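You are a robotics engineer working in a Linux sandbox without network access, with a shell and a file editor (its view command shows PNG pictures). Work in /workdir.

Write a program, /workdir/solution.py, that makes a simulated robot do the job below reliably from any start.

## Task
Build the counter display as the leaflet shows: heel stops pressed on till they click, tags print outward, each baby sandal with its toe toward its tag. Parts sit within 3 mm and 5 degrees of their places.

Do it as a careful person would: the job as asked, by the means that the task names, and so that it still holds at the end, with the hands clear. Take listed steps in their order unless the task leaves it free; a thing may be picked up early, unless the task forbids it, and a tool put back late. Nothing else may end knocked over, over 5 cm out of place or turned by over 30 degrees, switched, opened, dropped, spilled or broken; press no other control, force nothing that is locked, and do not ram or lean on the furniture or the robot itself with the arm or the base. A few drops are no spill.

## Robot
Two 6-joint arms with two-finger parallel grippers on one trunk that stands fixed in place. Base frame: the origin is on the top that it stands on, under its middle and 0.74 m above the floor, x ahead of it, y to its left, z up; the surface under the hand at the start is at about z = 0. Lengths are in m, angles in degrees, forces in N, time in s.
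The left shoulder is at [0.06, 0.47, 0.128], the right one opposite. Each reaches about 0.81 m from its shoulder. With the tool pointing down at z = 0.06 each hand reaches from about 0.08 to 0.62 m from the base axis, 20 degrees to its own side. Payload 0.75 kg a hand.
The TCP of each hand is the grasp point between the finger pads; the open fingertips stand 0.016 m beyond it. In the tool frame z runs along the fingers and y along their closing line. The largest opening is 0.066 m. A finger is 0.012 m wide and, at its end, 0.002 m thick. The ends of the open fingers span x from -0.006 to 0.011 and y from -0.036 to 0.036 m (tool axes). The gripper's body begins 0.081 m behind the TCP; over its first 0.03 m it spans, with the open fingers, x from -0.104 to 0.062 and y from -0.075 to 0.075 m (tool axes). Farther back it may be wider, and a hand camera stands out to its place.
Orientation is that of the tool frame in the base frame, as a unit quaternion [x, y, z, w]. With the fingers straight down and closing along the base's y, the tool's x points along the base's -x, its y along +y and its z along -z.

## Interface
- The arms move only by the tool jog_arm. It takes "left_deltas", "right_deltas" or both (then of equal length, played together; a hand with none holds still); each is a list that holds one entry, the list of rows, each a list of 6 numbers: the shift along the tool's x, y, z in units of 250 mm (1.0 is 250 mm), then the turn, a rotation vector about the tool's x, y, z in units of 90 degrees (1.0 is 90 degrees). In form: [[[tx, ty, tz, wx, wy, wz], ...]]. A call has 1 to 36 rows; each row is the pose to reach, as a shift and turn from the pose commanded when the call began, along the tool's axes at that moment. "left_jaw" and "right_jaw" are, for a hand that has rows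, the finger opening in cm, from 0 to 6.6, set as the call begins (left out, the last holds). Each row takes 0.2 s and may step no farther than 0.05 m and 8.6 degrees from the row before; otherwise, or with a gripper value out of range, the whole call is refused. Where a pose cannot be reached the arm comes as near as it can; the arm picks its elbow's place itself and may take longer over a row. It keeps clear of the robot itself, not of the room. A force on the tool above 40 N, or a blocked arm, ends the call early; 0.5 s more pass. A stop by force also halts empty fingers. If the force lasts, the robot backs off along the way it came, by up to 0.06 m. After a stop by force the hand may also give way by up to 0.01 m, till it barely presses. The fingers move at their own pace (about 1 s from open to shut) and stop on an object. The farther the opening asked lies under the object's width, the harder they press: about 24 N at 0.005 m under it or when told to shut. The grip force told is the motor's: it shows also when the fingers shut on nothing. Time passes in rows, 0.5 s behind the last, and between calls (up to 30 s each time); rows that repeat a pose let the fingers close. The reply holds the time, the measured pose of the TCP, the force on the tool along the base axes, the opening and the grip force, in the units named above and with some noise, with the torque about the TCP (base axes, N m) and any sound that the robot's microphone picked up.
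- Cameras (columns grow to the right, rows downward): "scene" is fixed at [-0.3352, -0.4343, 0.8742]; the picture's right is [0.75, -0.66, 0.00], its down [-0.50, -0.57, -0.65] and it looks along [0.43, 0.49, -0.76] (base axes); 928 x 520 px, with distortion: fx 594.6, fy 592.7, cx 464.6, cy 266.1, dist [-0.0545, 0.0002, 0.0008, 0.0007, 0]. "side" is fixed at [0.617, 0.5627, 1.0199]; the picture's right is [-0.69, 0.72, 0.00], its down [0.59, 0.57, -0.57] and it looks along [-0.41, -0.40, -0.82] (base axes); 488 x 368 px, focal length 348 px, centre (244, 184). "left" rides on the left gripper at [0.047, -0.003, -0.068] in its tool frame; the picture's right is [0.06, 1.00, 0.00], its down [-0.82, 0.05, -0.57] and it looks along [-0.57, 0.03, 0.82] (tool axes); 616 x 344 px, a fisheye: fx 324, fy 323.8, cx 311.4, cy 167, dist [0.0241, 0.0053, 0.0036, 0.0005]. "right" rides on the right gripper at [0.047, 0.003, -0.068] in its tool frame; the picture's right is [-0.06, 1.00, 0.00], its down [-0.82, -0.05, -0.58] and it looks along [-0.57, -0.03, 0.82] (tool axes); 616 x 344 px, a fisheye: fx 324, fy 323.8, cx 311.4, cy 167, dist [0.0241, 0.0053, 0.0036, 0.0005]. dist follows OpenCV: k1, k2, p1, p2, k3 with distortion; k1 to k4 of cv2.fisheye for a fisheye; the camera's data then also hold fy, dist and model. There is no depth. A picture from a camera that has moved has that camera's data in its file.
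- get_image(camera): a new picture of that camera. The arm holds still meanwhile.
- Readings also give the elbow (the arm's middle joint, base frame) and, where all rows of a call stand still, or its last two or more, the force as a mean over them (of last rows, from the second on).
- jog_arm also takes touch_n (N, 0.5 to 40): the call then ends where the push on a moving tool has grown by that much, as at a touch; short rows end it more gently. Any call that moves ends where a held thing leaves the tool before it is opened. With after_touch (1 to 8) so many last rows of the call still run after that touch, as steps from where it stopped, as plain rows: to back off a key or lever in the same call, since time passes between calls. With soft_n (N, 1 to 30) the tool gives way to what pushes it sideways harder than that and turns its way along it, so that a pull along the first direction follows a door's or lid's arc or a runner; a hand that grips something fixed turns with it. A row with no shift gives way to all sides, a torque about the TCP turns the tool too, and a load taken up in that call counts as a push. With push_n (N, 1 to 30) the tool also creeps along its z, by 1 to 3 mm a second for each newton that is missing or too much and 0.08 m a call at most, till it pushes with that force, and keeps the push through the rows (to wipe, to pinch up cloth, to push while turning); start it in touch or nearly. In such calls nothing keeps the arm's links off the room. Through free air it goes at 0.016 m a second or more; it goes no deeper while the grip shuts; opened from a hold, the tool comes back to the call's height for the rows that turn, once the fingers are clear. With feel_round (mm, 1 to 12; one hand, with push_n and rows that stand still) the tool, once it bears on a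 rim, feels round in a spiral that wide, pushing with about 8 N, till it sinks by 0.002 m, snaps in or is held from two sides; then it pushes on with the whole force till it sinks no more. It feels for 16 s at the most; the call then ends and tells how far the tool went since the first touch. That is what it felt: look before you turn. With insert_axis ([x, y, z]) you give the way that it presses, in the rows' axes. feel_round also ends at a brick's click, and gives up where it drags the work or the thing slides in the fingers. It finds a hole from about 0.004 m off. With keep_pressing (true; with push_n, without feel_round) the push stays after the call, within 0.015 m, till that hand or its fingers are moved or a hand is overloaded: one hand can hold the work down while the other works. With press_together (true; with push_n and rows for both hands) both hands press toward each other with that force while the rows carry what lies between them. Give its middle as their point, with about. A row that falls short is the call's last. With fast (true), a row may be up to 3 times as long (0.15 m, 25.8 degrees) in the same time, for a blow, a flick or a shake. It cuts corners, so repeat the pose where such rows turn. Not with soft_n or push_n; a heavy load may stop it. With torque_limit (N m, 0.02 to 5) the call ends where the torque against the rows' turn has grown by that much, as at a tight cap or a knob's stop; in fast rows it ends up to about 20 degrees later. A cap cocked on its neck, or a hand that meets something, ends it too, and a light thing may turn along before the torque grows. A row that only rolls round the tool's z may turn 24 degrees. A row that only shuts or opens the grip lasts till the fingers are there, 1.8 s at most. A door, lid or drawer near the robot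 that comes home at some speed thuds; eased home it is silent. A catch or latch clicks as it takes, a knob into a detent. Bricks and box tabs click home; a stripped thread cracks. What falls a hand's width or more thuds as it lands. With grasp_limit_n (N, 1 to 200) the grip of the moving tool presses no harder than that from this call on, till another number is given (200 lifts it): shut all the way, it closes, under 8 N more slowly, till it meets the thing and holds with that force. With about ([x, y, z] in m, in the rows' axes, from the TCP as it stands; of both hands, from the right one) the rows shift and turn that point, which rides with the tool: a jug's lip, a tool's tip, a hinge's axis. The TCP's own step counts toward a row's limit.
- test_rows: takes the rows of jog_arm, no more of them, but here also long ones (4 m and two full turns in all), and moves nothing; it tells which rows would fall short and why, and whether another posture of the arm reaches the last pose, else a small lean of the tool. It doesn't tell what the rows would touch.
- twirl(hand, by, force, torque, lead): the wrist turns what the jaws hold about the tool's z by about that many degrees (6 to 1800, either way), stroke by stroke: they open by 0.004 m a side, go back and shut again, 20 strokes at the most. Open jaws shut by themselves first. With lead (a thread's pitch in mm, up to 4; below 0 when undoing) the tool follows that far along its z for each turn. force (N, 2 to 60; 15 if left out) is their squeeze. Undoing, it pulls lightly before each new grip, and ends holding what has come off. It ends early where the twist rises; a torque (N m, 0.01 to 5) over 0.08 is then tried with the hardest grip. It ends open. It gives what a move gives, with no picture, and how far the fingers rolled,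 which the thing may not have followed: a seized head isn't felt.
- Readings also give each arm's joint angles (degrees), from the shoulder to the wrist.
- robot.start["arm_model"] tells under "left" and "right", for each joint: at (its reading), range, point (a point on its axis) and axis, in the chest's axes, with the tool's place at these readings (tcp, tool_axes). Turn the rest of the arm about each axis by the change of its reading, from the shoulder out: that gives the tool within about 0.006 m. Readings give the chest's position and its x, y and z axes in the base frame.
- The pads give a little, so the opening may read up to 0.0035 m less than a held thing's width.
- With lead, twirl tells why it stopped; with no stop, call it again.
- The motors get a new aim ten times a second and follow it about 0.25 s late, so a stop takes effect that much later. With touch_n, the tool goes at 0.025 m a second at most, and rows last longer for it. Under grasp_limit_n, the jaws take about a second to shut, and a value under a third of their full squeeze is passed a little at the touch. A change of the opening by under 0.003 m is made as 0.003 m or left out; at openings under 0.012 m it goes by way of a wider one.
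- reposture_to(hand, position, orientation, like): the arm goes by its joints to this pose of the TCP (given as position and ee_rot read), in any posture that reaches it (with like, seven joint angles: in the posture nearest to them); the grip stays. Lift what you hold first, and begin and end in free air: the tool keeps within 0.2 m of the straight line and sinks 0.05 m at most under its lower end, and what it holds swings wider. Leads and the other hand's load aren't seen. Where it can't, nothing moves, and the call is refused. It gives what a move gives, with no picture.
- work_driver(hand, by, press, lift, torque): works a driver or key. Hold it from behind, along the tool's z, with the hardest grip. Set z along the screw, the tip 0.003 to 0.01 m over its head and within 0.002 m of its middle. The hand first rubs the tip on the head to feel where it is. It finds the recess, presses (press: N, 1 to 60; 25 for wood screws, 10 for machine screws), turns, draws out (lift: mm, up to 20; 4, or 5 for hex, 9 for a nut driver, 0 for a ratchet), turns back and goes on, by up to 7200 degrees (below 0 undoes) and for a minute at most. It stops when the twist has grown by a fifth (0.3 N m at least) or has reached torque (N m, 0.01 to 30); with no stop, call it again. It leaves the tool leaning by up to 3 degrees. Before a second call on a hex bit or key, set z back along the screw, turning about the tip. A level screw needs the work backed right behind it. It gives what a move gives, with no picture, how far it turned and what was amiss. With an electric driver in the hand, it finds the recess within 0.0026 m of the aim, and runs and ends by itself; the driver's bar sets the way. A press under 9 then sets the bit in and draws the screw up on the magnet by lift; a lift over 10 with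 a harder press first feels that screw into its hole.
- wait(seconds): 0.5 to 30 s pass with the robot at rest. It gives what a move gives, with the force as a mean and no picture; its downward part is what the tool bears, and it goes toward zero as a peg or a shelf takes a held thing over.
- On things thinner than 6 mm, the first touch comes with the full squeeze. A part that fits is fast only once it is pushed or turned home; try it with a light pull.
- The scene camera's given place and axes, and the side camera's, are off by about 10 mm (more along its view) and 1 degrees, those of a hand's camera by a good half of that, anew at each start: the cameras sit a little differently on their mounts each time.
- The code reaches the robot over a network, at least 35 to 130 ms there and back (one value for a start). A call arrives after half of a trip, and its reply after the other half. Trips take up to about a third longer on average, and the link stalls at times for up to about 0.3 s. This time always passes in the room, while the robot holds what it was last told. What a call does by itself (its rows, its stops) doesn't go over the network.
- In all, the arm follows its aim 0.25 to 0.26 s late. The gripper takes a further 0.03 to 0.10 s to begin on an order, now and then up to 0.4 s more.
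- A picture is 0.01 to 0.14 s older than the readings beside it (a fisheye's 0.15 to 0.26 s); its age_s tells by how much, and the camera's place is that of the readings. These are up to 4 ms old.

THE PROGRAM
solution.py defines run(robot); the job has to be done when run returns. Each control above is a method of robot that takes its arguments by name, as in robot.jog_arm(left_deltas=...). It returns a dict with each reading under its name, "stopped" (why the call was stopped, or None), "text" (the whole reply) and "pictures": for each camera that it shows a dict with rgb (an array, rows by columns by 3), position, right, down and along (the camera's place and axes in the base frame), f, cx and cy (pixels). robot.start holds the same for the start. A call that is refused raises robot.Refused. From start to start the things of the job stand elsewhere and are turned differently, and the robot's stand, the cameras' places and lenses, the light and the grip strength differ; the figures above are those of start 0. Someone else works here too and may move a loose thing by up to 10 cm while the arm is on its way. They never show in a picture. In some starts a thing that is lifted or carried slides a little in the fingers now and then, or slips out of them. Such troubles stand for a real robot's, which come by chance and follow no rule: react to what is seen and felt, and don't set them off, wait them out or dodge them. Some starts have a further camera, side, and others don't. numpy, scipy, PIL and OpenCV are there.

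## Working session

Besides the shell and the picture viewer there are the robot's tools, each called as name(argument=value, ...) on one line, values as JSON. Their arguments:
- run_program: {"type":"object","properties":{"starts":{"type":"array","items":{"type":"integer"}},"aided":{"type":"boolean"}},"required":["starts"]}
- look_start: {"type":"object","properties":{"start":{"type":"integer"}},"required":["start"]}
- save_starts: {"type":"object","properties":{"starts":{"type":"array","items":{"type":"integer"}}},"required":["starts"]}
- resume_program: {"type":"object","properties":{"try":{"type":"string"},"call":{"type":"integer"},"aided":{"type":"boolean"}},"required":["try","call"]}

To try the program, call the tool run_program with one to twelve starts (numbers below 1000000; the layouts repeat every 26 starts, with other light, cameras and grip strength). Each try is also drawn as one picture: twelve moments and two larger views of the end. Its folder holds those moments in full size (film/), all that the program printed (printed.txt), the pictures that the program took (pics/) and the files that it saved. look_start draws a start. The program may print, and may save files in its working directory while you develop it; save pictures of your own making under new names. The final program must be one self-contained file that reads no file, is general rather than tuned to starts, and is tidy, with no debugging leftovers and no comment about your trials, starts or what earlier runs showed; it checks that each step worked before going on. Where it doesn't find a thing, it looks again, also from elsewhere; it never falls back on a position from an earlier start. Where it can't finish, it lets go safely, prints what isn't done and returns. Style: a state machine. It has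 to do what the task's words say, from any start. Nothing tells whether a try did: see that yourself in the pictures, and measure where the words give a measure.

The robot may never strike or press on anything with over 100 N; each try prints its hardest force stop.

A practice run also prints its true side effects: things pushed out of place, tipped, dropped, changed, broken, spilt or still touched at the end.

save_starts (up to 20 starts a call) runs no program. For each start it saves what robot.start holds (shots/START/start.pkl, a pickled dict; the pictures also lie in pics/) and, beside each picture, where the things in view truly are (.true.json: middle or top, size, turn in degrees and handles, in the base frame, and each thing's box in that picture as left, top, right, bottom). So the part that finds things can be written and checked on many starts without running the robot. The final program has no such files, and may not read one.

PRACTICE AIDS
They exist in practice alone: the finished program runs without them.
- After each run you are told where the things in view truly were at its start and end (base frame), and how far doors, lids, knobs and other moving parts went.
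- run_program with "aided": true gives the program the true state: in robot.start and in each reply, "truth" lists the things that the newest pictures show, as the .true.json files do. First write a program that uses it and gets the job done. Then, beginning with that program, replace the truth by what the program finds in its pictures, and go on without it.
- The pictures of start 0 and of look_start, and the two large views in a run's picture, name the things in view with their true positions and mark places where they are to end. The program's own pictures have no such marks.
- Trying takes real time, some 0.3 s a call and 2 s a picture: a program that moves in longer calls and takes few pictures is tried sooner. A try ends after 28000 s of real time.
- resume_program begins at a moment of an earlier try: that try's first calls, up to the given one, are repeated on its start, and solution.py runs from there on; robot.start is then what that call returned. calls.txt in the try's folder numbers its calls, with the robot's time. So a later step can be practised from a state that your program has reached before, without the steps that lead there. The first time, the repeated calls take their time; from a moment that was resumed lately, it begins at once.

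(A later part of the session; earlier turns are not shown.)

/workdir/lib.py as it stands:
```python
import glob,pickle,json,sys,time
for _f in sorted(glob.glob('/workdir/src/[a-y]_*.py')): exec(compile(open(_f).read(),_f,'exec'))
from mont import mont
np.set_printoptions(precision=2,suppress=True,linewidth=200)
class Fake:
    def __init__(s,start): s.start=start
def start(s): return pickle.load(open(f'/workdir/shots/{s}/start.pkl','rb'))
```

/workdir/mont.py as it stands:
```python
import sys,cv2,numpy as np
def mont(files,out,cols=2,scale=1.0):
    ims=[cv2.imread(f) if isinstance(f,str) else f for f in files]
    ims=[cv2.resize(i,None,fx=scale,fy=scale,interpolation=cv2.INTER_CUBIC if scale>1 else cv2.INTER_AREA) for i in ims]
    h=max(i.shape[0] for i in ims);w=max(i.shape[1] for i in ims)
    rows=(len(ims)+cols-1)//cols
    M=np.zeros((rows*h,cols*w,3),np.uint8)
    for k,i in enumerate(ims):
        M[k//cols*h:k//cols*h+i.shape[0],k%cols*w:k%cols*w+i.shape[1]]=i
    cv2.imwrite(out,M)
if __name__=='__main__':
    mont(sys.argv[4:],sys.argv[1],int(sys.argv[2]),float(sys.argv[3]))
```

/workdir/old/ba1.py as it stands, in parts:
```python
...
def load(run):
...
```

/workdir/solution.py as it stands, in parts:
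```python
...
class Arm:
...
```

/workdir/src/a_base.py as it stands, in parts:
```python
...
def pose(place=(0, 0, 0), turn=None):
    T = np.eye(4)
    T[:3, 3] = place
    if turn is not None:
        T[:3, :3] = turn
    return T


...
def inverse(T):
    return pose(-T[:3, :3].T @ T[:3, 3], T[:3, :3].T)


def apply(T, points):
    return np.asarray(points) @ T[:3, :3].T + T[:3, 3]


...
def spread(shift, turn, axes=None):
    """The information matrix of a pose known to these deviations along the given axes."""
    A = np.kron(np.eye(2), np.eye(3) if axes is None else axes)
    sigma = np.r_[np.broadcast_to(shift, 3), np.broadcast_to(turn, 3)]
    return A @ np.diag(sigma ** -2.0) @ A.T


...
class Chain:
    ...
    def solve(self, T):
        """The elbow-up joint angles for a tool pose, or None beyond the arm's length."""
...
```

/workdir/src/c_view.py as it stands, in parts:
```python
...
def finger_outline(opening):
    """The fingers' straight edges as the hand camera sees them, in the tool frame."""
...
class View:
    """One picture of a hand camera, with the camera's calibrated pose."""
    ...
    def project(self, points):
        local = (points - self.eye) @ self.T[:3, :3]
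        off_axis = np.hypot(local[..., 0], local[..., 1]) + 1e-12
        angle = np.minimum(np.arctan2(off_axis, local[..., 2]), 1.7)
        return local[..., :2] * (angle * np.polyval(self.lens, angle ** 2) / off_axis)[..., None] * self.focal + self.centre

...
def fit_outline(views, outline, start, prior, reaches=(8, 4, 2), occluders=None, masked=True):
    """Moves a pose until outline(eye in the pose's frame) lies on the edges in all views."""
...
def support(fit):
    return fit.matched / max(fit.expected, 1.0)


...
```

```bash
cd /workdir && cat src/c_view.py src/d_parts.py src/e_arm.py
```

```text
# ---------------------------------------------------------------- pictures and outline fitting

# A stretch of outline: points, the directions along it and out of it, and the image feature that is high inside.
Edge = namedtuple("Edge", "points along outward feature weight")
Fit = namedtuple("Fit", "T information matched expected")


def edge(points, along, outward, feature, weight=1.0):
    points = np.asarray(points, float)
    return Edge(points, np.broadcast_to(along, points.shape), np.broadcast_to(outward, points.shape), feature, weight)


def straight(a, b, n, outward, feature, weight=1.0):
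    a, b = np.array(a, float), np.array(b, float)
    return edge(a + (np.arange(n)[:, None] + 0.5) / n * (b - a), unit(b - a), outward, feature, weight)


def arc(centre, radius, angles, feature, weight=1.0, sense=1):
    out = np.c_[np.cos(angles), np.sin(angles), np.zeros(len(angles))]
    return edge(np.asarray(centre) + radius * out, np.cross(Z, out), sense * out, feature, weight)


def rounded_rectangle(half_x, half_y, radius, z, step, feature):
    edges = []
    for k in range(4):
        R = rot_z(k * np.pi / 2)
        a, b = (half_x, half_y) if k % 2 == 0 else (half_y, half_x)
        edges.append(straight(R @ (a, radius - b, z), R @ (a, b - radius, z), int(2 * (b - radius) / step), R @ X, feature))
        edges.append(arc(R @ (a - radius, b - radius, z), radius, (k + np.array([0.2, 0.5, 0.8])) * np.pi / 2, feature))
    return edges


def finger_outline(opening):
    """The fingers' straight edges as the hand camera sees them, in the tool frame."""
    edges = []
    for side in (1, -1):
        def at(x, y, z):
            return np.array([x, side * (y + opening / 2 / MM), z]) * MM
        edges += [straight(at(-16.85, 4.14, -25), at(-3.0, 0.27, 12.7), 14, -side * Y, "dark"),
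                  straight(at(-0.5, -0.06, 16), at(4.5, -0.04, 16), 3, -side * Y, "dark"),
                  straight(at(8.4, 2.72, 14), at(15.3, 17.57, -20), 14, X, "dark")]
    return edges


FINGER_SHADOW = np.array([[-32, 8.4, -67], [-16.85, 4.1, -25], [-1.8, 0, 16], [8, 0, 16], [8, 1.9, 16], [17.8, 23.2, -33],
                          [21.5, 31, -40], [25.3, 31, -50], [26, 45, -62], [-32, 60, -67]]) * MM


class View:
    """One picture of a hand camera, with the camera's calibrated pose."""

    def __init__(self, picture, arm, q):
        self.arm, self.q, self.opening = arm, q, arm.opening
        self.rgb = np.asarray(picture["rgb"], np.float32)
        self.focal = np.array([picture["f"], picture.get("fy", picture["f"])])
        self.centre = np.array([picture["cx"], picture["cy"]])
        self.lens = np.r_[np.array(picture["dist"][:4])[::-1], 1.0]
        self.features = {}
        self.refresh()

    def refresh(self):
        """Takes over the arm's present calibration."""
        self.tool = self.arm.tool(self.q)
        self.T = self.tool @ self.arm.mount
        self.eye = self.T[:3, 3]
        self.blocked = np.zeros(self.rgb.shape[:2], np.uint8)
        rim = np.vstack([line(a, b, 8) for a, b in zip(FINGER_SHADOW, FINGER_SHADOW[1:])]) + Y * self.opening / 2
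        for side in (1, -1):
            uv = self.project(apply(self.tool, rim * [1, side, 1]))
            cv2.fillPoly(self.blocked, [np.round(uv).astype(np.int32)], 1)
        self.blocked = cv2.dilate(self.blocked, np.ones((7, 7), np.uint8))

    def project(self, points):
        local = (points - self.eye) @ self.T[:3, :3]
        off_axis = np.hypot(local[..., 0], local[..., 1]) + 1e-12
        angle = np.minimum(np.arctan2(off_axis, local[..., 2]), 1.7)
        return local[..., :2] * (angle * np.polyval(self.lens, angle ** 2) / off_axis)[..., None] * self.focal + self.centre

    def rays(self, uv):
        flat = (np.asarray(uv, float) - self.centre) / self.focal
        angles = np.linspace(0, 1.5, 300)
        angle = np.interp(norm(flat), angles * np.polyval(self.lens, angles ** 2), angles)[..., None]
        return np.concatenate([unit(flat) * np.sin(angle), np.cos(angle)], -1) @ self.T[:3, :3].T

    def on_level(self, uv, z):
        """Where the pixels' rays meet the plane at this height."""
        rays = self.rays(uv)
        return self.eye + rays * ((z - self.eye[2]) / np.minimum(rays[..., 2:], -1e-3))

    def sample(self, image, uv, outside=0):
        uv = uv.astype(np.float32)
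        flat = uv.reshape(len(uv), -1, 2)
        values = cv2.remap(image, flat[..., 0], flat[..., 1], cv2.INTER_LINEAR, borderValue=(outside,) * 4)
        return values.reshape(uv.shape[:-1] + image.shape[2:])

    def is_clear(self, uv):
        """Whether the pixels lie in the picture and beside the fingers."""
        return self.sample(self.blocked * np.float32(1), uv, outside=1) < 0.01

    def feature(self, name):
        if name not in self.features:
            self.features[name] = make_feature(self, name).astype(np.float32)
        return self.features[name]

    def match(self, edges, T, reach, occluders=None, masked=True):
        """Seeks the picture's edge across each outline point, up to reach pixels away."""
        points = np.vstack([e.points for e in edges])
        along, outward = (np.vstack([getattr(e, key) for e in edges]) @ T[:3, :3].T for key in ("along", "outward"))
        names = np.concatenate([[e.feature] * len(e.points) for e in edges])
        weights = np.concatenate([[e.weight] * len(e.points) for e in edges])
        world = apply(T, points)
        uv = self.project(world)
        tangent = unit(self.project(world + 1e-4 * along) - uv)
        normal = np.c_[-tangent[:, 1], tangent[:, 0]]
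        normal *= np.sign(((self.project(world + 1e-4 * outward) - uv) * normal).sum(1))[:, None]
        steps = np.arange(-reach - 2, reach + 2.01, 0.5)
        comb = uv[:, None] + steps[:, None] * normal[:, None]
        clear = self.is_clear(comb) if masked else self.sample(np.ones_like(self.rgb[..., 0]), comb) > 0.99
        clear = clear[:, :-8] & clear[:, 8:]
        visible = clear[:, 2 * reach]
        if occluders is not None:
            visible = visible & ~occluders.hides(self.eye, world, MM)
        colour = sum(self.sample(self.rgb, comb + k * tangent[:, None]) for k in (-1, 0, 1)) / 3
        slope = norm(colour[:, 2:] - colour[:, :-2])
        inside = np.zeros(comb.shape[:2], np.float32)
        for name in set(names):
            inside[names == name] = self.sample(self.feature(name), comb[names == name])
        drop = np.clip(inside[:, :-8] - inside[:, 8:], 0, 1)
        before, peak, after = slope[:, 2:-4], slope[:, 3:-3], slope[:, 4:-2]
        score = np.sqrt(peak) * drop * (clear & (peak >= before) & (peak > after) & (drop > 0.2) & (peak > 3))
        best = np.argmax(score / (1 + (steps[4:-4] / (reach + 1)) ** 2), 1)
        at = np.arange(len(uv)), best
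        offset = steps[4:-4][best] + 0.25 * (before - after)[at] / np.minimum((before - 2 * peak + after)[at], -1e-6)
        good = visible & (score[at] > 0)
        return Match(self, points[good], (uv + offset[:, None] * normal)[good], normal[good], weights[good], weights[visible].sum())


class Match(namedtuple("Match", "view points found normal weights expected")):
    """Outline points with the edge pixels that were found for them."""

    def misses(self, T):
        """The pixel distances at this pose, and how they change with a nudge of it."""
        world = apply(T, self.points)
        uv = self.view.project(world[None] + np.r_[[np.zeros(3)], 1e-5 * np.eye(3)][:, None])
        across = ((uv - self.found) * self.normal).sum(-1)
        slope = (across[1:] - across[0]).T / 1e-5
        return across[0], np.c_[slope, np.cross(world - T[:3, 3], slope)]


def fit_outline(views, outline, start, prior, reaches=(8, 4, 2), occluders=None, masked=True):
    """Moves a pose until outline(eye in the pose's frame) lies on the edges in all views."""
    T = start
    for reach in reaches:
        matches = [v.match(outline(apply(inverse(T), v.eye)), T, reach, occluders, masked) for v in views]
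        for softness in (0.6, 0.3, 0.2):
            information, pull, matched = np.zeros((6, 6)), prior @ difference(T, start), 0.0
            for match in matches:
                miss, slope = match.misses(T)
                weight = match.weights / (1 + (miss / (softness * reach + 0.1)) ** 2) / max(0.6, 0.4 * reach) ** 2
                information += slope.T @ (slope * weight[:, None])
                pull += slope.T @ (weight * miss)
                matched += match.weights[abs(miss) < 1].sum()
            T = nudged(T, -np.linalg.solve(information + prior, pull))
    return Fit(T, information, matched, sum(match.expected for match in matches))


def support(fit):
    return fit.matched / max(fit.expected, 1.0)


def make_feature(view, name):
    light = 2 * np.log(view.rgb.mean(2) + 8)
    return light if name == "light" else -light


# ---------------------------------------------------------------- the things on the table

PLATE_TOP = 0.023
COLUMNS = (0.085, 0.0, -0.085)
PEG_ROWS = (0.07, -0.03)
SLOT_ROW = -0.097
PEG_HEIGHT = 0.014


def round_outline(eye, radius, bottom, top, feature, n, x=0.0, y=0.0, sense=1, weight=1.0):
    """The two sides of an upright cylinder, and its far top and near bottom rims."""
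    towards = np.arctan2(eye[1] - y, eye[0] - x)
    width = np.arccos(min(1.0, radius / max(np.hypot(eye[0] - x, eye[1] - y), 1e-6)))
    edges = []
    if width > 0.3:
        for a in (towards + width, towards - width):
            out = rot_z(a) @ X
            edges.append(straight((x, y, bottom) + radius * out, (x, y, top) + radius * out, n, sense * out, feature, weight))
    near = towards + np.linspace(-width, width, n + 2)[1:-1]
    far = towards + np.linspace(width, 2 * np.pi - width, n + 4)[1:-1]
    return edges, arc((x, y, top), radius, far, feature, weight, sense), arc((x, y, bottom), radius, near, feature, weight, sense)


def plate_outline(eye, bare_pegs=True):
    """The plate in its own frame, which lies on the table under its middle with the slots toward -x."""
    edges = rounded_rectangle(0.11475, 0.12975, 0.012, PLATE_TOP, 0.008, "light")
    for y in COLUMNS:
        for out, half, length, n in ((X, 0.0052, 0.02, 8), (-X, 0.0052, 0.02, 8), (Y, 0.0228, 0.003, 2), (-Y, 0.0228, 0.003, 2)):
            middle, along = np.array([SLOT_ROW, y, PLATE_TOP]) + half * out, np.cross(Z, out)
            middle[2] -= 0.5 * MM * ((eye - middle) @ out < 0)
            edges.append(straight(middle - length * along, middle + length * along, n, -out, "light"))
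        for x in PEG_ROWS if bare_pegs else ():
            edges += round_outline(eye, 0.00485, PLATE_TOP + 0.002, PLATE_TOP + 0.011, "dark", 3, x, y, weight=0.5)[0]
    return edges


# ---------------------------------------------------------------- arms

FRICTION_BAND = np.array([0.12, 0.55, 0.35, 0.2, 0.25, 0.2]) * DEG
# Expected size of an arm's faults: joint zeros, camera place and turn, shoulder place, tool place.
FAULT_SIZE = np.r_[[1.5 * DEG] * 6, [4 * MM] * 3, [0.7 * DEG] * 3, [0.4 * MM] * 3, [0.5 * MM] * 3]


class Trouble(Exception):
    """A step did not go as planned."""


class Arm:
    """One arm. Joint angles are the ones that its motors read; poses are calibrated."""

    def __init__(self, robot, name):
        self.robot, self.name = robot, name
        side = 1 if name == "right" else -1
        self.chain = Chain(side)
        self.nominal_mount = pose((0.0469, side * 0.0028, -0.068), rot_z(-side * 176.55 * DEG) @ rot_y(35.08 * DEG) @ rot_z(-90 * DEG))
        self.calibrate(np.zeros(len(FAULT_SIZE)))
        self.bias, self.pictures = np.zeros(3), 0
        self.play = np.zeros(6)
        self.take(robot.start)
        self.aim = self.q
        self.still = True

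    def calibrate(self, fault):
        self.fault = fault
        self.mount = nudged(self.nominal_mount, fault[6:12])

    def frames(self, q):
        upper, fore, tool = self.chain.frames(q + self.fault[:6])
        return upper, fore, shifted(tool, self.fault[12:15] + tool[:3, :3] @ self.fault[15:])

    def tool(self, q=None):
        return self.frames(self.q if q is None else q)[2]

    def joints(self, T):
        """The joint readings that put the tool at this pose, or None."""
        q = self.chain.reach(shifted(T, -self.fault[12:15] - T[:3, :3] @ self.fault[15:]))
        return None if q is None else q - self.fault[:6]

    def take(self, reply):
        self.reply = reply
        self.reading = pose(reply[self.name + "_position"], Rotation.from_quat(reply[self.name + "_ee_rot"]).as_matrix())
        self.q = self.joints_read(shifted(self.reading, self.bias))
        self.opening = reply[self.name + "_gripper_width"]

    def joints_read(self, T):
        q = self.chain.solve(T)
        return np.delete(self.reply[self.name + "_joint angles"], 2) * DEG if q is None else q

    def rows(self, aims):
        back = inverse(self.chain.tool(self.aim))
        steps = [back @ self.chain.tool(q) for q in aims]
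        return [[[float(v) for v in np.r_[T[:3, 3] / 0.25, rotvec(T[:3, :3]) / (np.pi / 2)]] for T in steps]]

    def send(self, aims, jaw=None, **options):
        """Runs one call through these joint aims; tells whether it ran to its end."""
        options[self.name + "_deltas"] = self.rows(aims)
        if jaw is not None:
            options[self.name + "_jaw"] = float(np.clip(jaw, 0, FULL_OPENING) * 100)
        lag = self.aim - self.q
        self.take(self.robot.jog_arm(**options))
        whole = not self.reply["stopped"] and "out of reach" not in self.reply["text"]
        self.aim = aims[-1] if whole else self.q
        self.play = np.clip(self.play + (self.aim - self.q - lag) / FRICTION_BAND, -1, 1) * whole
        self.still = len(aims) > 1 and np.array_equal(aims[-1], aims[-2])
        return whole

    def divide(self, a, b, stride):
        """Joint aims from a to b that move the tool by no more than the stride each."""
        n = max(1, int(np.ceil(abs(b - a).max() / (stride * 200 * DEG))))
        while True:
            aims = line(a, b, n + 1)
            tools = [self.chain.tool(q) for q in aims]
            steps = np.array([difference(A, B) for A, B in zip(tools[1:], tools)])
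            if norm(steps[:, :3]).max() <= stride and norm(steps[:, 3:]).max() <= stride * 180 * DEG:
                return list(aims[1:])
            n += 1 + n // 8

    def follow(self, path, jaw=None, stride=0.044, **options):
        """Goes through the joint waypoints and comes to rest."""
        aims = []
        for a, b in zip([self.aim] + path, path):
            aims += self.divide(a, b, stride) + [b]
        for first in range(0, len(aims), 20):
            if not self.send(aims[first:first + 20], jaw, **options):
                raise Trouble(f"the {self.name} arm was stopped: {self.reply['stopped'] or 'out of reach'}")

    def look(self):
        if not self.still:
            self.send([self.aim, self.aim])
        picture = self.robot.get_image(camera=self.name)["pictures"][self.name]
        U, _, V = np.linalg.svd(np.c_[picture["right"], picture["down"], picture["along"]])
        read = pose(picture["position"], U @ V) @ inverse(self.nominal_mount)
        self.pictures += 1
        self.bias += (read[:3, 3] - self.reading[:3, 3] - self.bias) / self.pictures
        self.q = self.joints_read(read)
        return View(picture, self, self.q)
```

```bash
cd /workdir && ls shots/0 shots/0/pics start0/pics runs/004_start0/pics | head -100; cat shots/0/pics/000_scene.true.json | head -60; cat old/cover.py
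```

```text
runs/004_start0/pics:
000_left.json
000_left.png
000_right.json
000_right.png
000_scene.json
000_scene.png
000_side.json
000_side.png
003_left.json
003_left.png
006_left.json
006_left.png
008_left.json
008_left.png
010_left.json
010_left.png
012_left.json
012_left.png
015_left.json
015_left.png
017_left.json
017_left.png
019_left.json
019_left.png
022_left.json
022_left.png
025_left.json
025_left.png
028_left.json
028_left.png
030_left.json
030_left.png
032_left.json
032_left.png
035_left.json
035_left.png
037_left.json
037_left.png
039_right.json
039_right.png
042_right.json
042_right.png
044_right.json
044_right.png
046_right.json
046_right.png
047_scene.json
047_scene.png

shots/0:
pics
start.pkl

shots/0/pics:
000_left.json
000_left.png
000_left.true.json
000_right.json
000_right.png
000_right.true.json
000_scene.json
000_scene.png
000_scene.true.json
000_side.json
000_side.png
000_side.true.json

start0/pics:
000_left.json
000_left.png
000_right.json
000_right.png
000_scene.json
000_scene.png
000_side.json
000_side.png
{"time_s": 0.0, "things": [{"name": "short post", "centre": [0.472, 0.132, 0.024], "size": [0.026, 0.026, 0.048], "yaw": 48.0, "tilt": 0, "foot_top_z": [0.0, 0.048], "box": [549, 172, 563, 194]}, {"name": "short post", "centre": [0.489, 0.301, 0.024], "size": [0.026, 0.026, 0.048], "yaw": 144.0, "tilt": 0, "foot_top_z": [0.0, 0.048], "box": [500, 132, 513, 153]}, {"name": "display shelf", "centre": [0.195, 0.303, 0.009], "size": [0.058, 0.176, 0.017], "yaw": -91.0, "tilt": 0, "foot_top_z": [0.0, 0.017], "box": [366, 181, 445, 233]}, {"name": "article tag", "centre": [0.541, -0.256, 0.017], "size": [0.044, 0.009, 0.034], "yaw": -38.0, "tilt": 0, "foot_top_z": [0.0, 0.034]}, {"name": "baby sandal", "centre": [0.081, -0.281, 0.028], "size":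 [0.047, 0.135, 0.055], "yaw": -166.0, "tilt": 0, "foot_top_z": [0.0, 0.055], "box": [544, 405, 627, 461]}, {"name": "medium post", "centre": [0.421, 0.489, 0.042], "size": [0.026, 0.026, 0.083], "yaw": -59.0, "tilt": 0, "foot_top_z": [0.0, 0.083], "box": [425, 95, 437, 129]}, {"name": "medium post", "centre": [0.412, 0.423, 0.042], "size": [0.026, 0.026, 0.083], "yaw": 36.0, "tilt": 0, "foot_top_z": [0.0, 0.083], "box": [440, 109, 452, 142]}, {"name": "display shelf", "centre": [0.283, 0.417, 0.009], "size": [0.058, 0.176, 0.017], "yaw": -84.0, "tilt": 0, "foot_top_z": [0.0, 0.017], "box": [369, 139, 439, 188]}, {"name": "article tag", "centre": [0.423, -0.091, 0.017], "size": [0.044, 0.009, 0.034], "yaw": 161.0, "tilt": 0, "foot_top_z": [0.0, 0.034], "box": [612, 242, 637, 263]}, {"name": "baby sandal", "centre": [0.451, -0.324, 0.024], "size": [0.048, 0.135, 0.047], "yaw": 100.0, "tilt": 0, "foot_top_z": [0.0, 0.048], "box": [714, 330, 733, 347]}, {"name": "tall post", "centre": [0.476, 0.354, 0.059], "size": [0.026, 0.026, 0.118], "yaw": -70.0, "tilt": 0, "foot_top_z": [0.0, 0.118], "box": [480, 98, 493, 145]}, {"name": "tall post", "centre": [0.485, 0.421, 0.059], "size": [0.026, 0.026, 0.118], "yaw": -74.0, "tilt": 0, "foot_top_z": [0.0, 0.118], "box": [465, 92, 475, 130]}, {"name": "display shelf", "centre": [0.225, 0.562, 0.009], "size": [0.058, 0.176, 0.017], "yaw": 81.0, "tilt": 0, "foot_top_z": [0.0, 0.017], "box": [317, 124, 385, 159]}, {"name": "article tag", "centre": [0.478, 0.025, 0.017], "size": [0.044, 0.009, 0.034], "yaw": 135.0, "tilt": 0, "foot_top_z": [0.0, 0.034], "box": [584, 201, 608, 216]}, {"name": "baby sandal", "centre": [0.3, -0.095, 0.027], "size": [0.047, 0.135, 0.054], "yaw": 83.0, "tilt": 0, "foot_top_z": [0.0, 0.054], "box": [555, 267,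 612, 311]}, {"name": "heel stop", "centre": [0.38, -0.223, 0.011], "size": [0.02, 0.02, 0.022], "yaw": 16.0, "tilt": 0, "foot_top_z": [0.0, 0.022], "box": [660, 299, 673, 314]}]}exec(open('lib.py').read())
st=start(0);arm=Arm(Fake(st),'left');pic=st['pictures']['left']
G=np.array([(x,y,.02) for x in np.arange(-.02,.71,.025) for y in np.arange(-.04,.70,.025)])
G=G[(np.hypot(G[:,0]-.06,G[:,1]-.47)>.125)&(np.hypot(G[:,0],G[:,1])>.06)]
G=G[~((G[:,0]>.56)&(G[:,1]<.1))]
unknown=Space([box((-1,-1,0),(1,1,.13)),box((.5,-.4,0),(.8,.5,.15)),box((.57,-.4,0),(.8,.5,.3))]+WALLS+TRUNK[:3])
C=[]
for az in range(-45,121,15):
  for r in(.2,.25,.3,.35,.4,.45):
    for z in(.22,.28,.33):
      for tilt in(-15,0,15,30,40):
        for roll in(0,):
          T=pose(arm.chain.shoulder*[1,1,0]+rot_z(-az*DEG)@X*r+Z*z,rot_z(-az*DEG)@rot_y(tilt*DEG)@DOWN@rot_z(roll*DEG));q=arm.joints(T)
          if q is None or unknown.gap(apply(T,np.vstack([PALM_SKIN,fingers_skin(.066)])),.1)<.05: continue
          v=View(pic,arm,q);ok=np.ones(len(G),bool)
          for d in([.02,0,0],[-.02,0,0],[0,.02,0],[0,-.02,0]): ok&=v.is_clear(v.project(G+d))
          ok&=~Space(TRUNK+link_solids(arm.frames(q))[:2]).hides(v.eye,G)
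          d=norm(G-v.eye);ok&=(d<.52)&((v.eye[2]-.02)/d>.65)
          C.append(((az,r,z,tilt),q,ok))
print(len(C),len(G))
OK=np.array([c[2] for c in C]).astype(int)
val=lambda n:np.array([0,1,1.35,1.42])[np.minimum(n,3)].sum(-1)
for N in(6,7,8):
    sel=[]
    for k in range(N): sel.append(int(np.argmax(val(OK[sel].sum(0)+OK))))
    for it in range(4*N):
        sel.pop(0);sel.append(int(np.argmax(val(OK[sel].sum(0)+OK))))
    n=OK[sel].sum(0);print(N,(n>0).mean(),(n>1).mean(),sorted(C[i][0] for i in sel));print(G[n==0][:,:2].round(2).tolist())
```

View /workdir/start0/pics/000_scene.png

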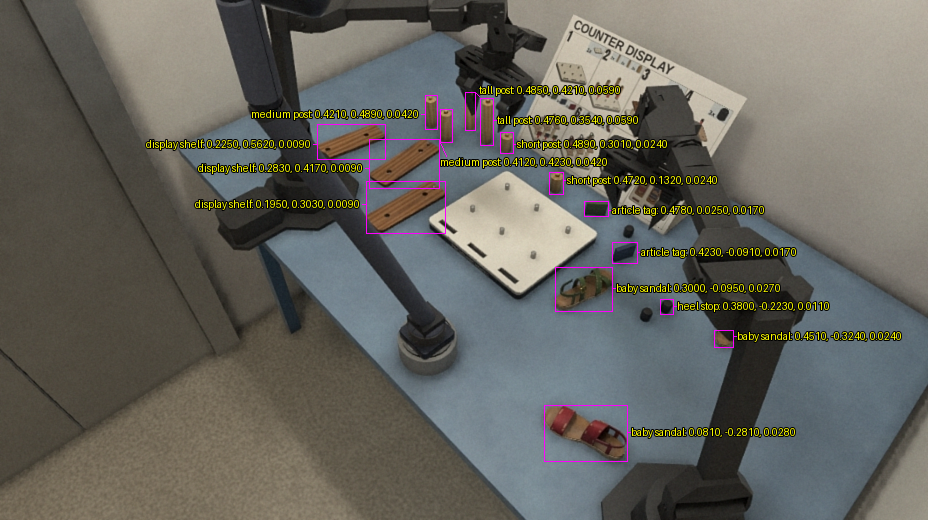

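```bash
cd /workdir && python3 mont.py v/a.png 3 1 runs/004_start0/pics/0{03,06,08,10,12,15,17,19,22}_left.png && python3 mont.py v/b.png 3 1 runs/004_start0/pics/0{25,28,30,32,35,37}_left.png runs/004_start0/pics/0{39,42,44,46}_right.png
```

```text
(no output)
```

View /workdir/v/a.png

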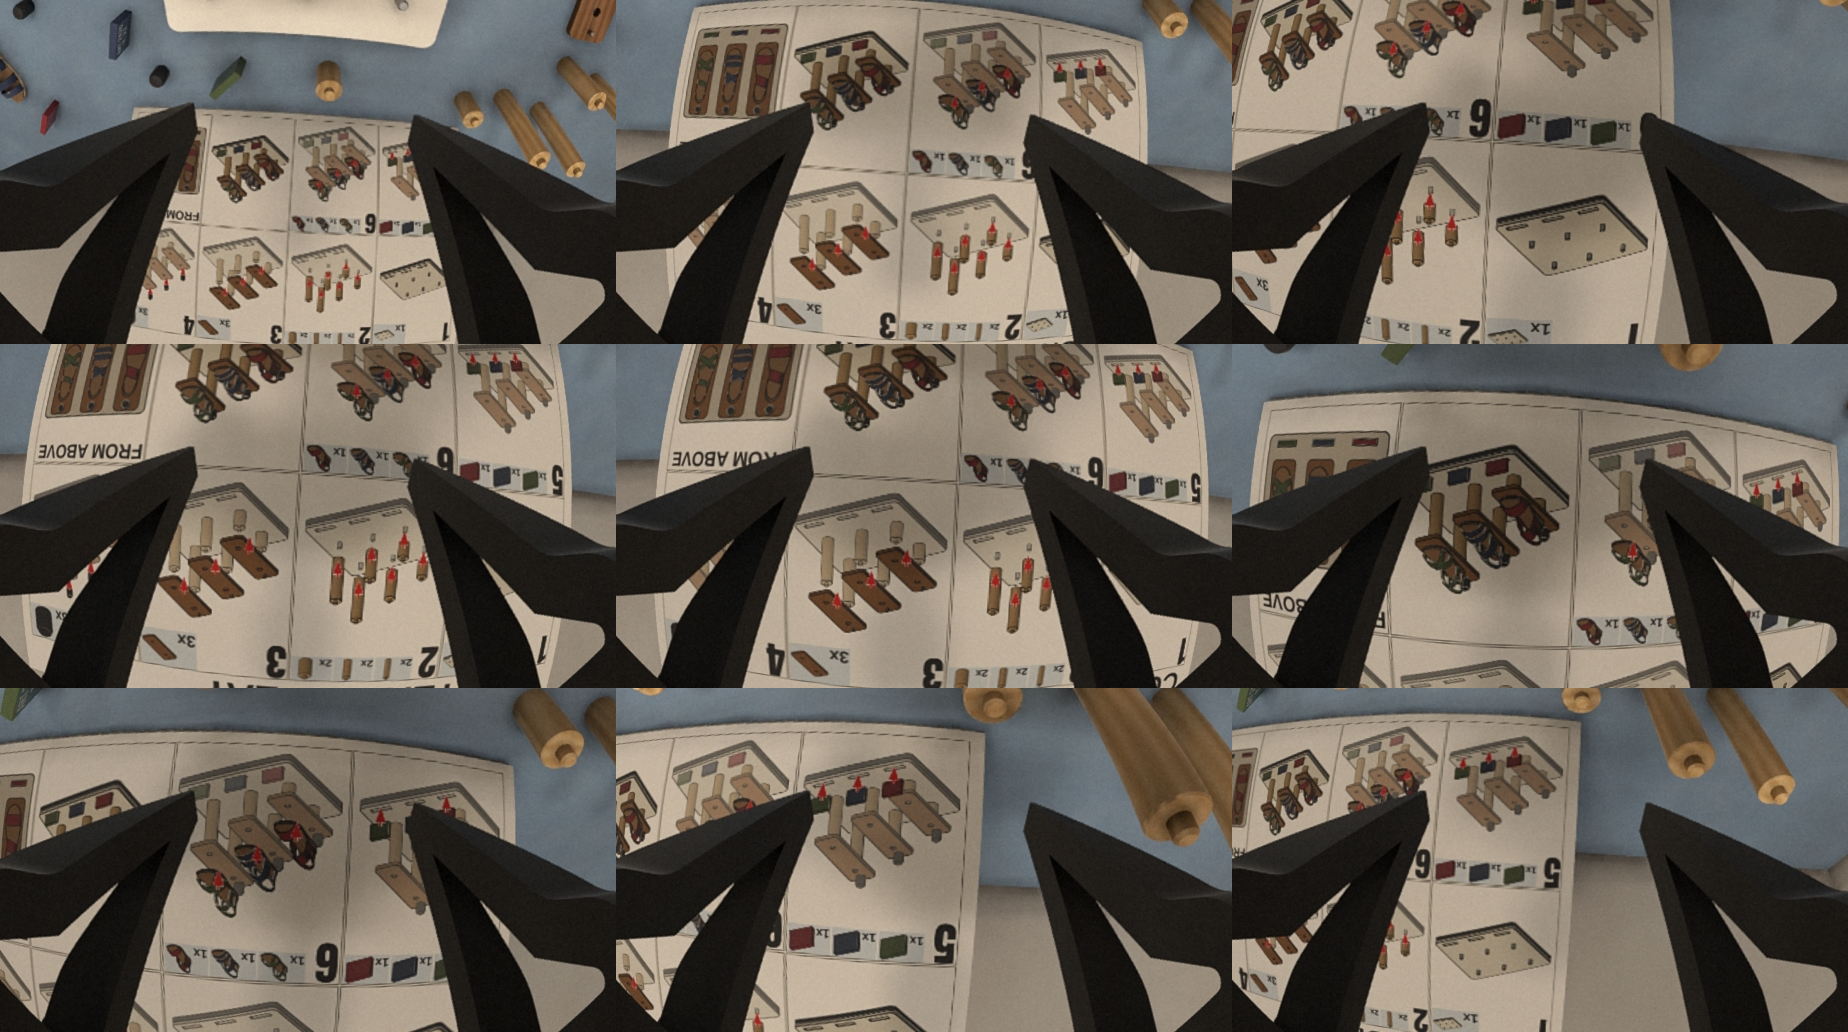

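View /workdir/v/b.png

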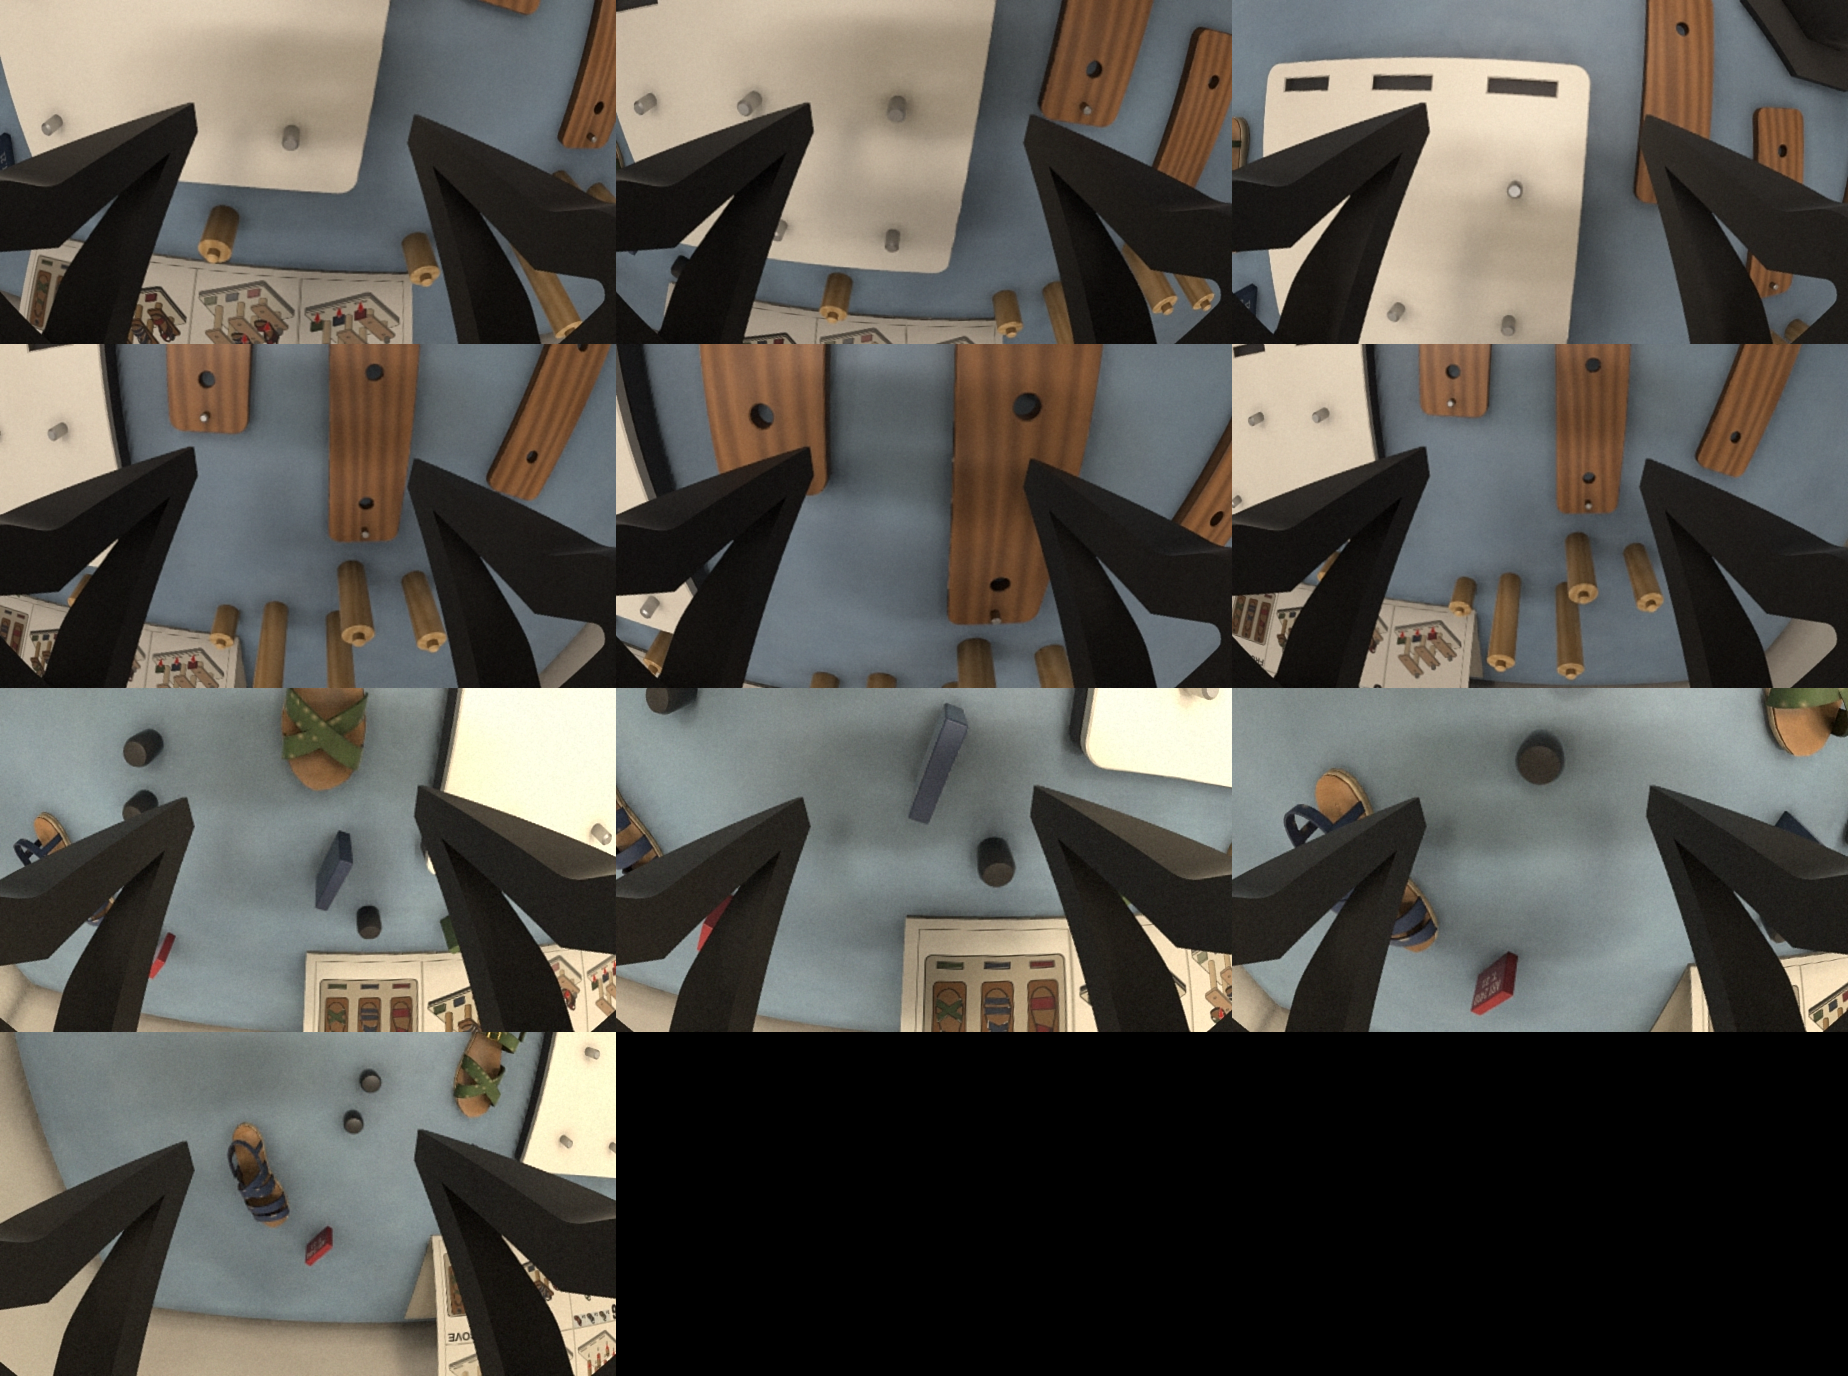

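```bash
cd /workdir && cat >> lib.py <<'E'
def draw(view,outline,T,img=None,col=(255,0,0),scale=2):
    if img is None: img=cv2.resize(view.rgb.astype(np.uint8),None,fx=scale,fy=scale,interpolation=cv2.INTER_CUBIC)
    for e in outline(apply(inverse(T),view.eye)):
        for u in (view.project(apply(T,e.points))+.5)*scale-.5: cv2.circle(img,tuple(int(round(x*16)) for x in u),16,col,-1,cv2.LINE_AA,4)
    return img
def sheet(imgs,out,cols):
    from PIL import Image
    h=max(i.shape[0] for i in imgs);w=max(i.shape[1] for i in imgs);rows=-(-len(imgs)//cols)
    S=np.zeros((rows*h,cols*w,3),np.uint8)
    for k,i in enumerate(imgs):
        if i.ndim==2: i=np.dstack([i]*3)
        S[k//cols*h:k//cols*h+i.shape[0],k%cols*w:k%cols*w+i.shape[1]]=np.clip(i,0,255)
    Image.fromarray(S).save(out)
def view_of(arm,picture):
    U,_,V=np.linalg.svd(np.c_[picture["right"],picture["down"],picture["along"]])
    return View(picture,arm,arm.chain.solve(pose(picture["position"],U@V)@inverse(arm.nominal_mount)))
def show(T): return '(%.1f %.1f %.1f | %s)'%(*(T[:3,3]*1e3),' '.join('%.2f'%a for a in Rotation.from_matrix(T[:3,:3]).as_euler('xyz',True)))
def truth(s): return json.load(open(f'/workdir/shots/{s%26}/pics/000_scene.true.json'))['things']
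E
cat > t1.py <<'E'
exec(open('lib.py').read())
ims=[]
for s in range(26):
    st=start(s)
    for n in('left','right'):
        arm=Arm(Fake(st),n);v=view_of(arm,st['pictures'][n])
        t=time.time()
        f=fit_outline([v],lambda e:finger_outline(arm.opening),v.tool,spread(5*MM,1.5*DEG),(8,4,2,2),masked=False)
        d=inverse(v.tool)@f.T
        print(s,n,show(d),'%.2f %.2f'%(support(f),time.time()-t), np.sqrt(np.diag(np.linalg.inv(f.information+spread(5*MM,1.5*DEG))))/([MM]*3+[DEG]*3))
        if s<12: ims.append(draw(v,lambda e:finger_outline(arm.opening),f.T,scale=1))
sheet(ims,'v/a.png',4)
E
python3 t1.py
```

```text
0 left (0.1 -2.5 1.6 | 0.20 -0.06 0.15) 0.98 0.01 [0.07 0.09 0.17 0.26 0.22 0.17]
0 right (1.8 -2.8 -0.9 | -0.97 1.19 -2.17) 0.53 0.01 [0.17 0.17 0.43 0.42 0.35 0.28]
1 left (2.2 -1.4 -0.8 | -0.62 0.61 -1.55) 0.61 0.01 [0.12 0.16 0.24 0.38 0.34 0.28]
1 right (-1.4 1.4 2.3 | 0.86 -0.53 2.66) 0.55 0.01 [0.15 0.23 0.44 0.64 0.36 0.41]
2 left (-0.7 -1.0 0.0 | -0.11 0.25 0.14) 0.03 0.01 [2.12 1.53 4.42 1.49 1.47 1.47]
2 right (2.2 -1.2 -5.5 | -0.03 -0.05 -0.62) 0.50 0.01 [0.09 0.18 0.35 0.32 0.4  0.36]
3 left (-0.6 -1.1 -1.6 | -0.41 0.37 -1.25) 0.66 0.01 [0.09 0.15 0.27 0.38 0.28 0.32]
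3 right (-2.0 1.6 2.0 | -0.58 -0.27 -1.42) 0.35 0.01 [1.27 1.25 3.89 0.73 0.46 0.77]
4 left (2.0 1.4 -4.7 | 2.35 0.14 2.84) 0.48 0.01 [0.16 0.19 0.49 0.54 0.23 0.27]
4 right (-1.2 1.3 2.3 | -0.03 2.40 -1.15) 0.13 0.01 [1.26 1.3  4.   1.23 0.73 0.84]
5 left (-2.4 1.2 -1.9 | -0.20 1.01 -0.21) 0.48 0.01 [0.17 0.58 1.17 0.62 0.54 1.29]
5 right (-0.6 -0.6 -0.7 | -0.64 0.32 0.06) 0.95 0.01 [0.07 0.1  0.18 0.28 0.21 0.18]
6 left (0.7 0.2 1.3 | 0.29 0.54 -0.10) 0.26 0.01 [0.28 0.64 1.59 0.86 1.32 1.33]
6 right (-1.7 0.3 6.7 | -0.07 -0.01 -0.50) 0.27 0.01 [0.34 0.6  1.49 0.62 0.91 1.34]
7 left (0.3 -1.0 0.8 | -0.25 -0.21 -0.28) 0.44 0.01 [0.11 0.19 0.37 0.43 0.45 0.39]
7 right (-2.9 -0.4 5.5 | 0.22 0.02 -0.52) 0.39 0.01 [0.24 0.58 1.37 0.66 0.63 1.33]
8 left (-0.1 0.3 3.6 | 0.25 0.88 -0.49) 0.55 0.01 [0.12 0.15 0.35 0.47 0.34 0.28]
8 right (-0.9 -0.2 4.1 | -0.18 0.54 -1.35) 0.73 0.01 [0.12 0.14 0.35 0.43 0.29 0.23]
9 left (-3.0 -0.1 8.2 | 0.72 -1.15 1.73) 0.60 0.01 [0.29 0.27 0.78 0.58 0.39 0.3 ]
9 right (2.5 -1.6 3.4 | 0.02 0.50 -0.53) 0.42 0.01 [0.15 0.28 0.49 0.58 0.6  0.67]
10 left (-0.3 1.7 4.0 | -0.23 -1.34 1.05) 0.31 0.01 [0.25 0.35 0.7  0.75 0.86 0.63]
10 right (1.2 -1.9 -3.0 | -0.63 0.22 0.14) 0.48 0.01 [0.29 0.7  1.24 0.65 0.55 1.34]
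11 left (2.1 0.3 -0.1 | 0.05 0.23 -1.16) 0.31 0.01 [0.27 0.32 0.57 0.7  0.82 0.71]
11 right (-0.8 0.3 0.6 | -0.70 0.29 -1.93) 0.76 0.01 [0.12 0.15 0.33 0.43 0.26 0.24]
12 left (-3.7 -0.3 3.6 | -0.30 -0.55 -1.99) 0.68 0.01 [0.15 0.2  0.43 0.52 0.34 0.33]
12 right (-2.0 3.5 0.9 | -0.06 0.69 0.35) 0.66 0.01 [0.2  0.59 1.03 0.62 0.36 1.26]
13 left (-0.3 -0.3 2.0 | 0.51 0.41 -0.31) 0.27 0.01 [0.35 0.67 1.31 0.83 1.08 1.34]
13 right (0.0 2.1 -3.5 | 0.41 -0.65 -1.26) 0.29 0.01 [1.39 1.47 3.41 0.87 1.15 1.06]
14 left (1.8 -0.4 -5.7 | 1.47 0.02 2.12) 0.79 0.01 [0.08 0.14 0.22 0.38 0.23 0.22]
14 right (1.7 0.3 -1.6 | 0.21 0.10 0.95) 0.71 0.01 [0.07 0.13 0.27 0.32 0.27 0.25]
15 left (-0.2 -0.9 -1.0 | -0.65 -0.18 0.20) 0.24 0.01 [0.27 0.61 1.43 0.73 0.82 1.33]
15 right (0.5 0.3 -1.2 | -0.94 0.16 -0.33) 0.50 0.01 [0.09 0.19 0.4  0.34 0.43 0.4 ]
16 left (-0.7 -2.3 -2.1 | -0.57 -0.21 -1.35) 0.44 0.01 [0.14 0.23 0.37 0.48 0.55 0.51]
16 right (1.3 1.1 -5.7 | -0.37 0.34 0.42) 1.00 0.01 [0.06 0.1  0.15 0.25 0.2  0.17]
17 left (0.6 0.3 -3.2 | -0.66 -0.18 -1.21) 0.29 0.01 [0.19 0.36 0.49 0.81 0.86 0.74]
17 right (0.2 -1.6 -4.1 | 0.90 0.11 -1.33) 0.53 0.01 [0.17 0.25 0.52 0.63 0.28 0.38]
18 left (-2.9 0.5 3.3 | 0.34 0.68 0.28) 0.69 0.01 [0.09 0.17 0.34 0.39 0.3  0.35]
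18 right (-0.2 -2.0 0.5 | -0.12 -0.52 -0.46) 0.53 0.01 [0.1  0.17 0.34 0.35 0.44 0.35]
19 left (-0.6 -2.9 4.1 | -0.44 0.73 -1.87) 0.61 0.01 [0.13 0.16 0.26 0.38 0.35 0.31]
19 right (0.1 -2.3 -3.1 | -1.02 -0.30 -2.06) 0.90 0.01 [0.07 0.09 0.2  0.3  0.23 0.18]
20 left (1.3 0.3 -2.0 | -0.18 0.02 -0.80) 0.40 0.01 [0.14 0.19 0.42 0.59 0.34 0.38]
20 right (2.0 -1.0 -6.6 | -0.89 -0.23 -1.43) 0.89 0.01 [0.07 0.1  0.2  0.32 0.23 0.18]
21 left (0.1 -1.4 -0.8 | -1.03 -0.02 -1.50) 0.90 0.01 [0.07 0.1  0.21 0.32 0.21 0.18]
21 right (-1.2 -2.7 0.5 | -0.53 0.12 -1.39) 0.68 0.01 [0.13 0.2  0.33 0.39 0.3  0.42]
22 left (2.6 -0.1 -2.7 | 0.49 0.56 0.39) 0.53 0.01 [0.15 0.16 0.28 0.48 0.31 0.36]
22 right (0.4 -2.1 -3.3 | -0.10 -1.16 -1.21) 0.66 0.01 [0.11 0.17 0.31 0.37 0.29 0.35]
23 left (-1.0 -1.6 -0.1 | 0.28 0.14 0.56) 0.45 0.01 [0.14 0.26 0.51 0.44 0.56 0.55]
23 right (0.5 -0.1 -5.2 | -1.08 -0.40 -2.02) 0.68 0.01 [0.09 0.17 0.32 0.34 0.3  0.33]
24 left (-0.2 -1.9 3.6 | -0.15 0.44 -1.28) 0.73 0.01 [0.08 0.18 0.36 0.32 0.32 0.35]
24 right (2.2 0.6 -1.0 | 0.16 0.33 -0.18) 0.32 0.01 [0.29 0.68 1.22 0.7  0.71 1.33]
25 left (1.6 -0.0 -9.3 | 0.28 0.46 0.31) 0.76 0.01 [0.11 0.19 0.31 0.36 0.21 0.24]
25 right (1.0 -0.7 -0.5 | 0.04 -0.27 -0.10) 0.37 0.01 [0.2  0.61 1.39 0.67 0.55 1.29]
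```

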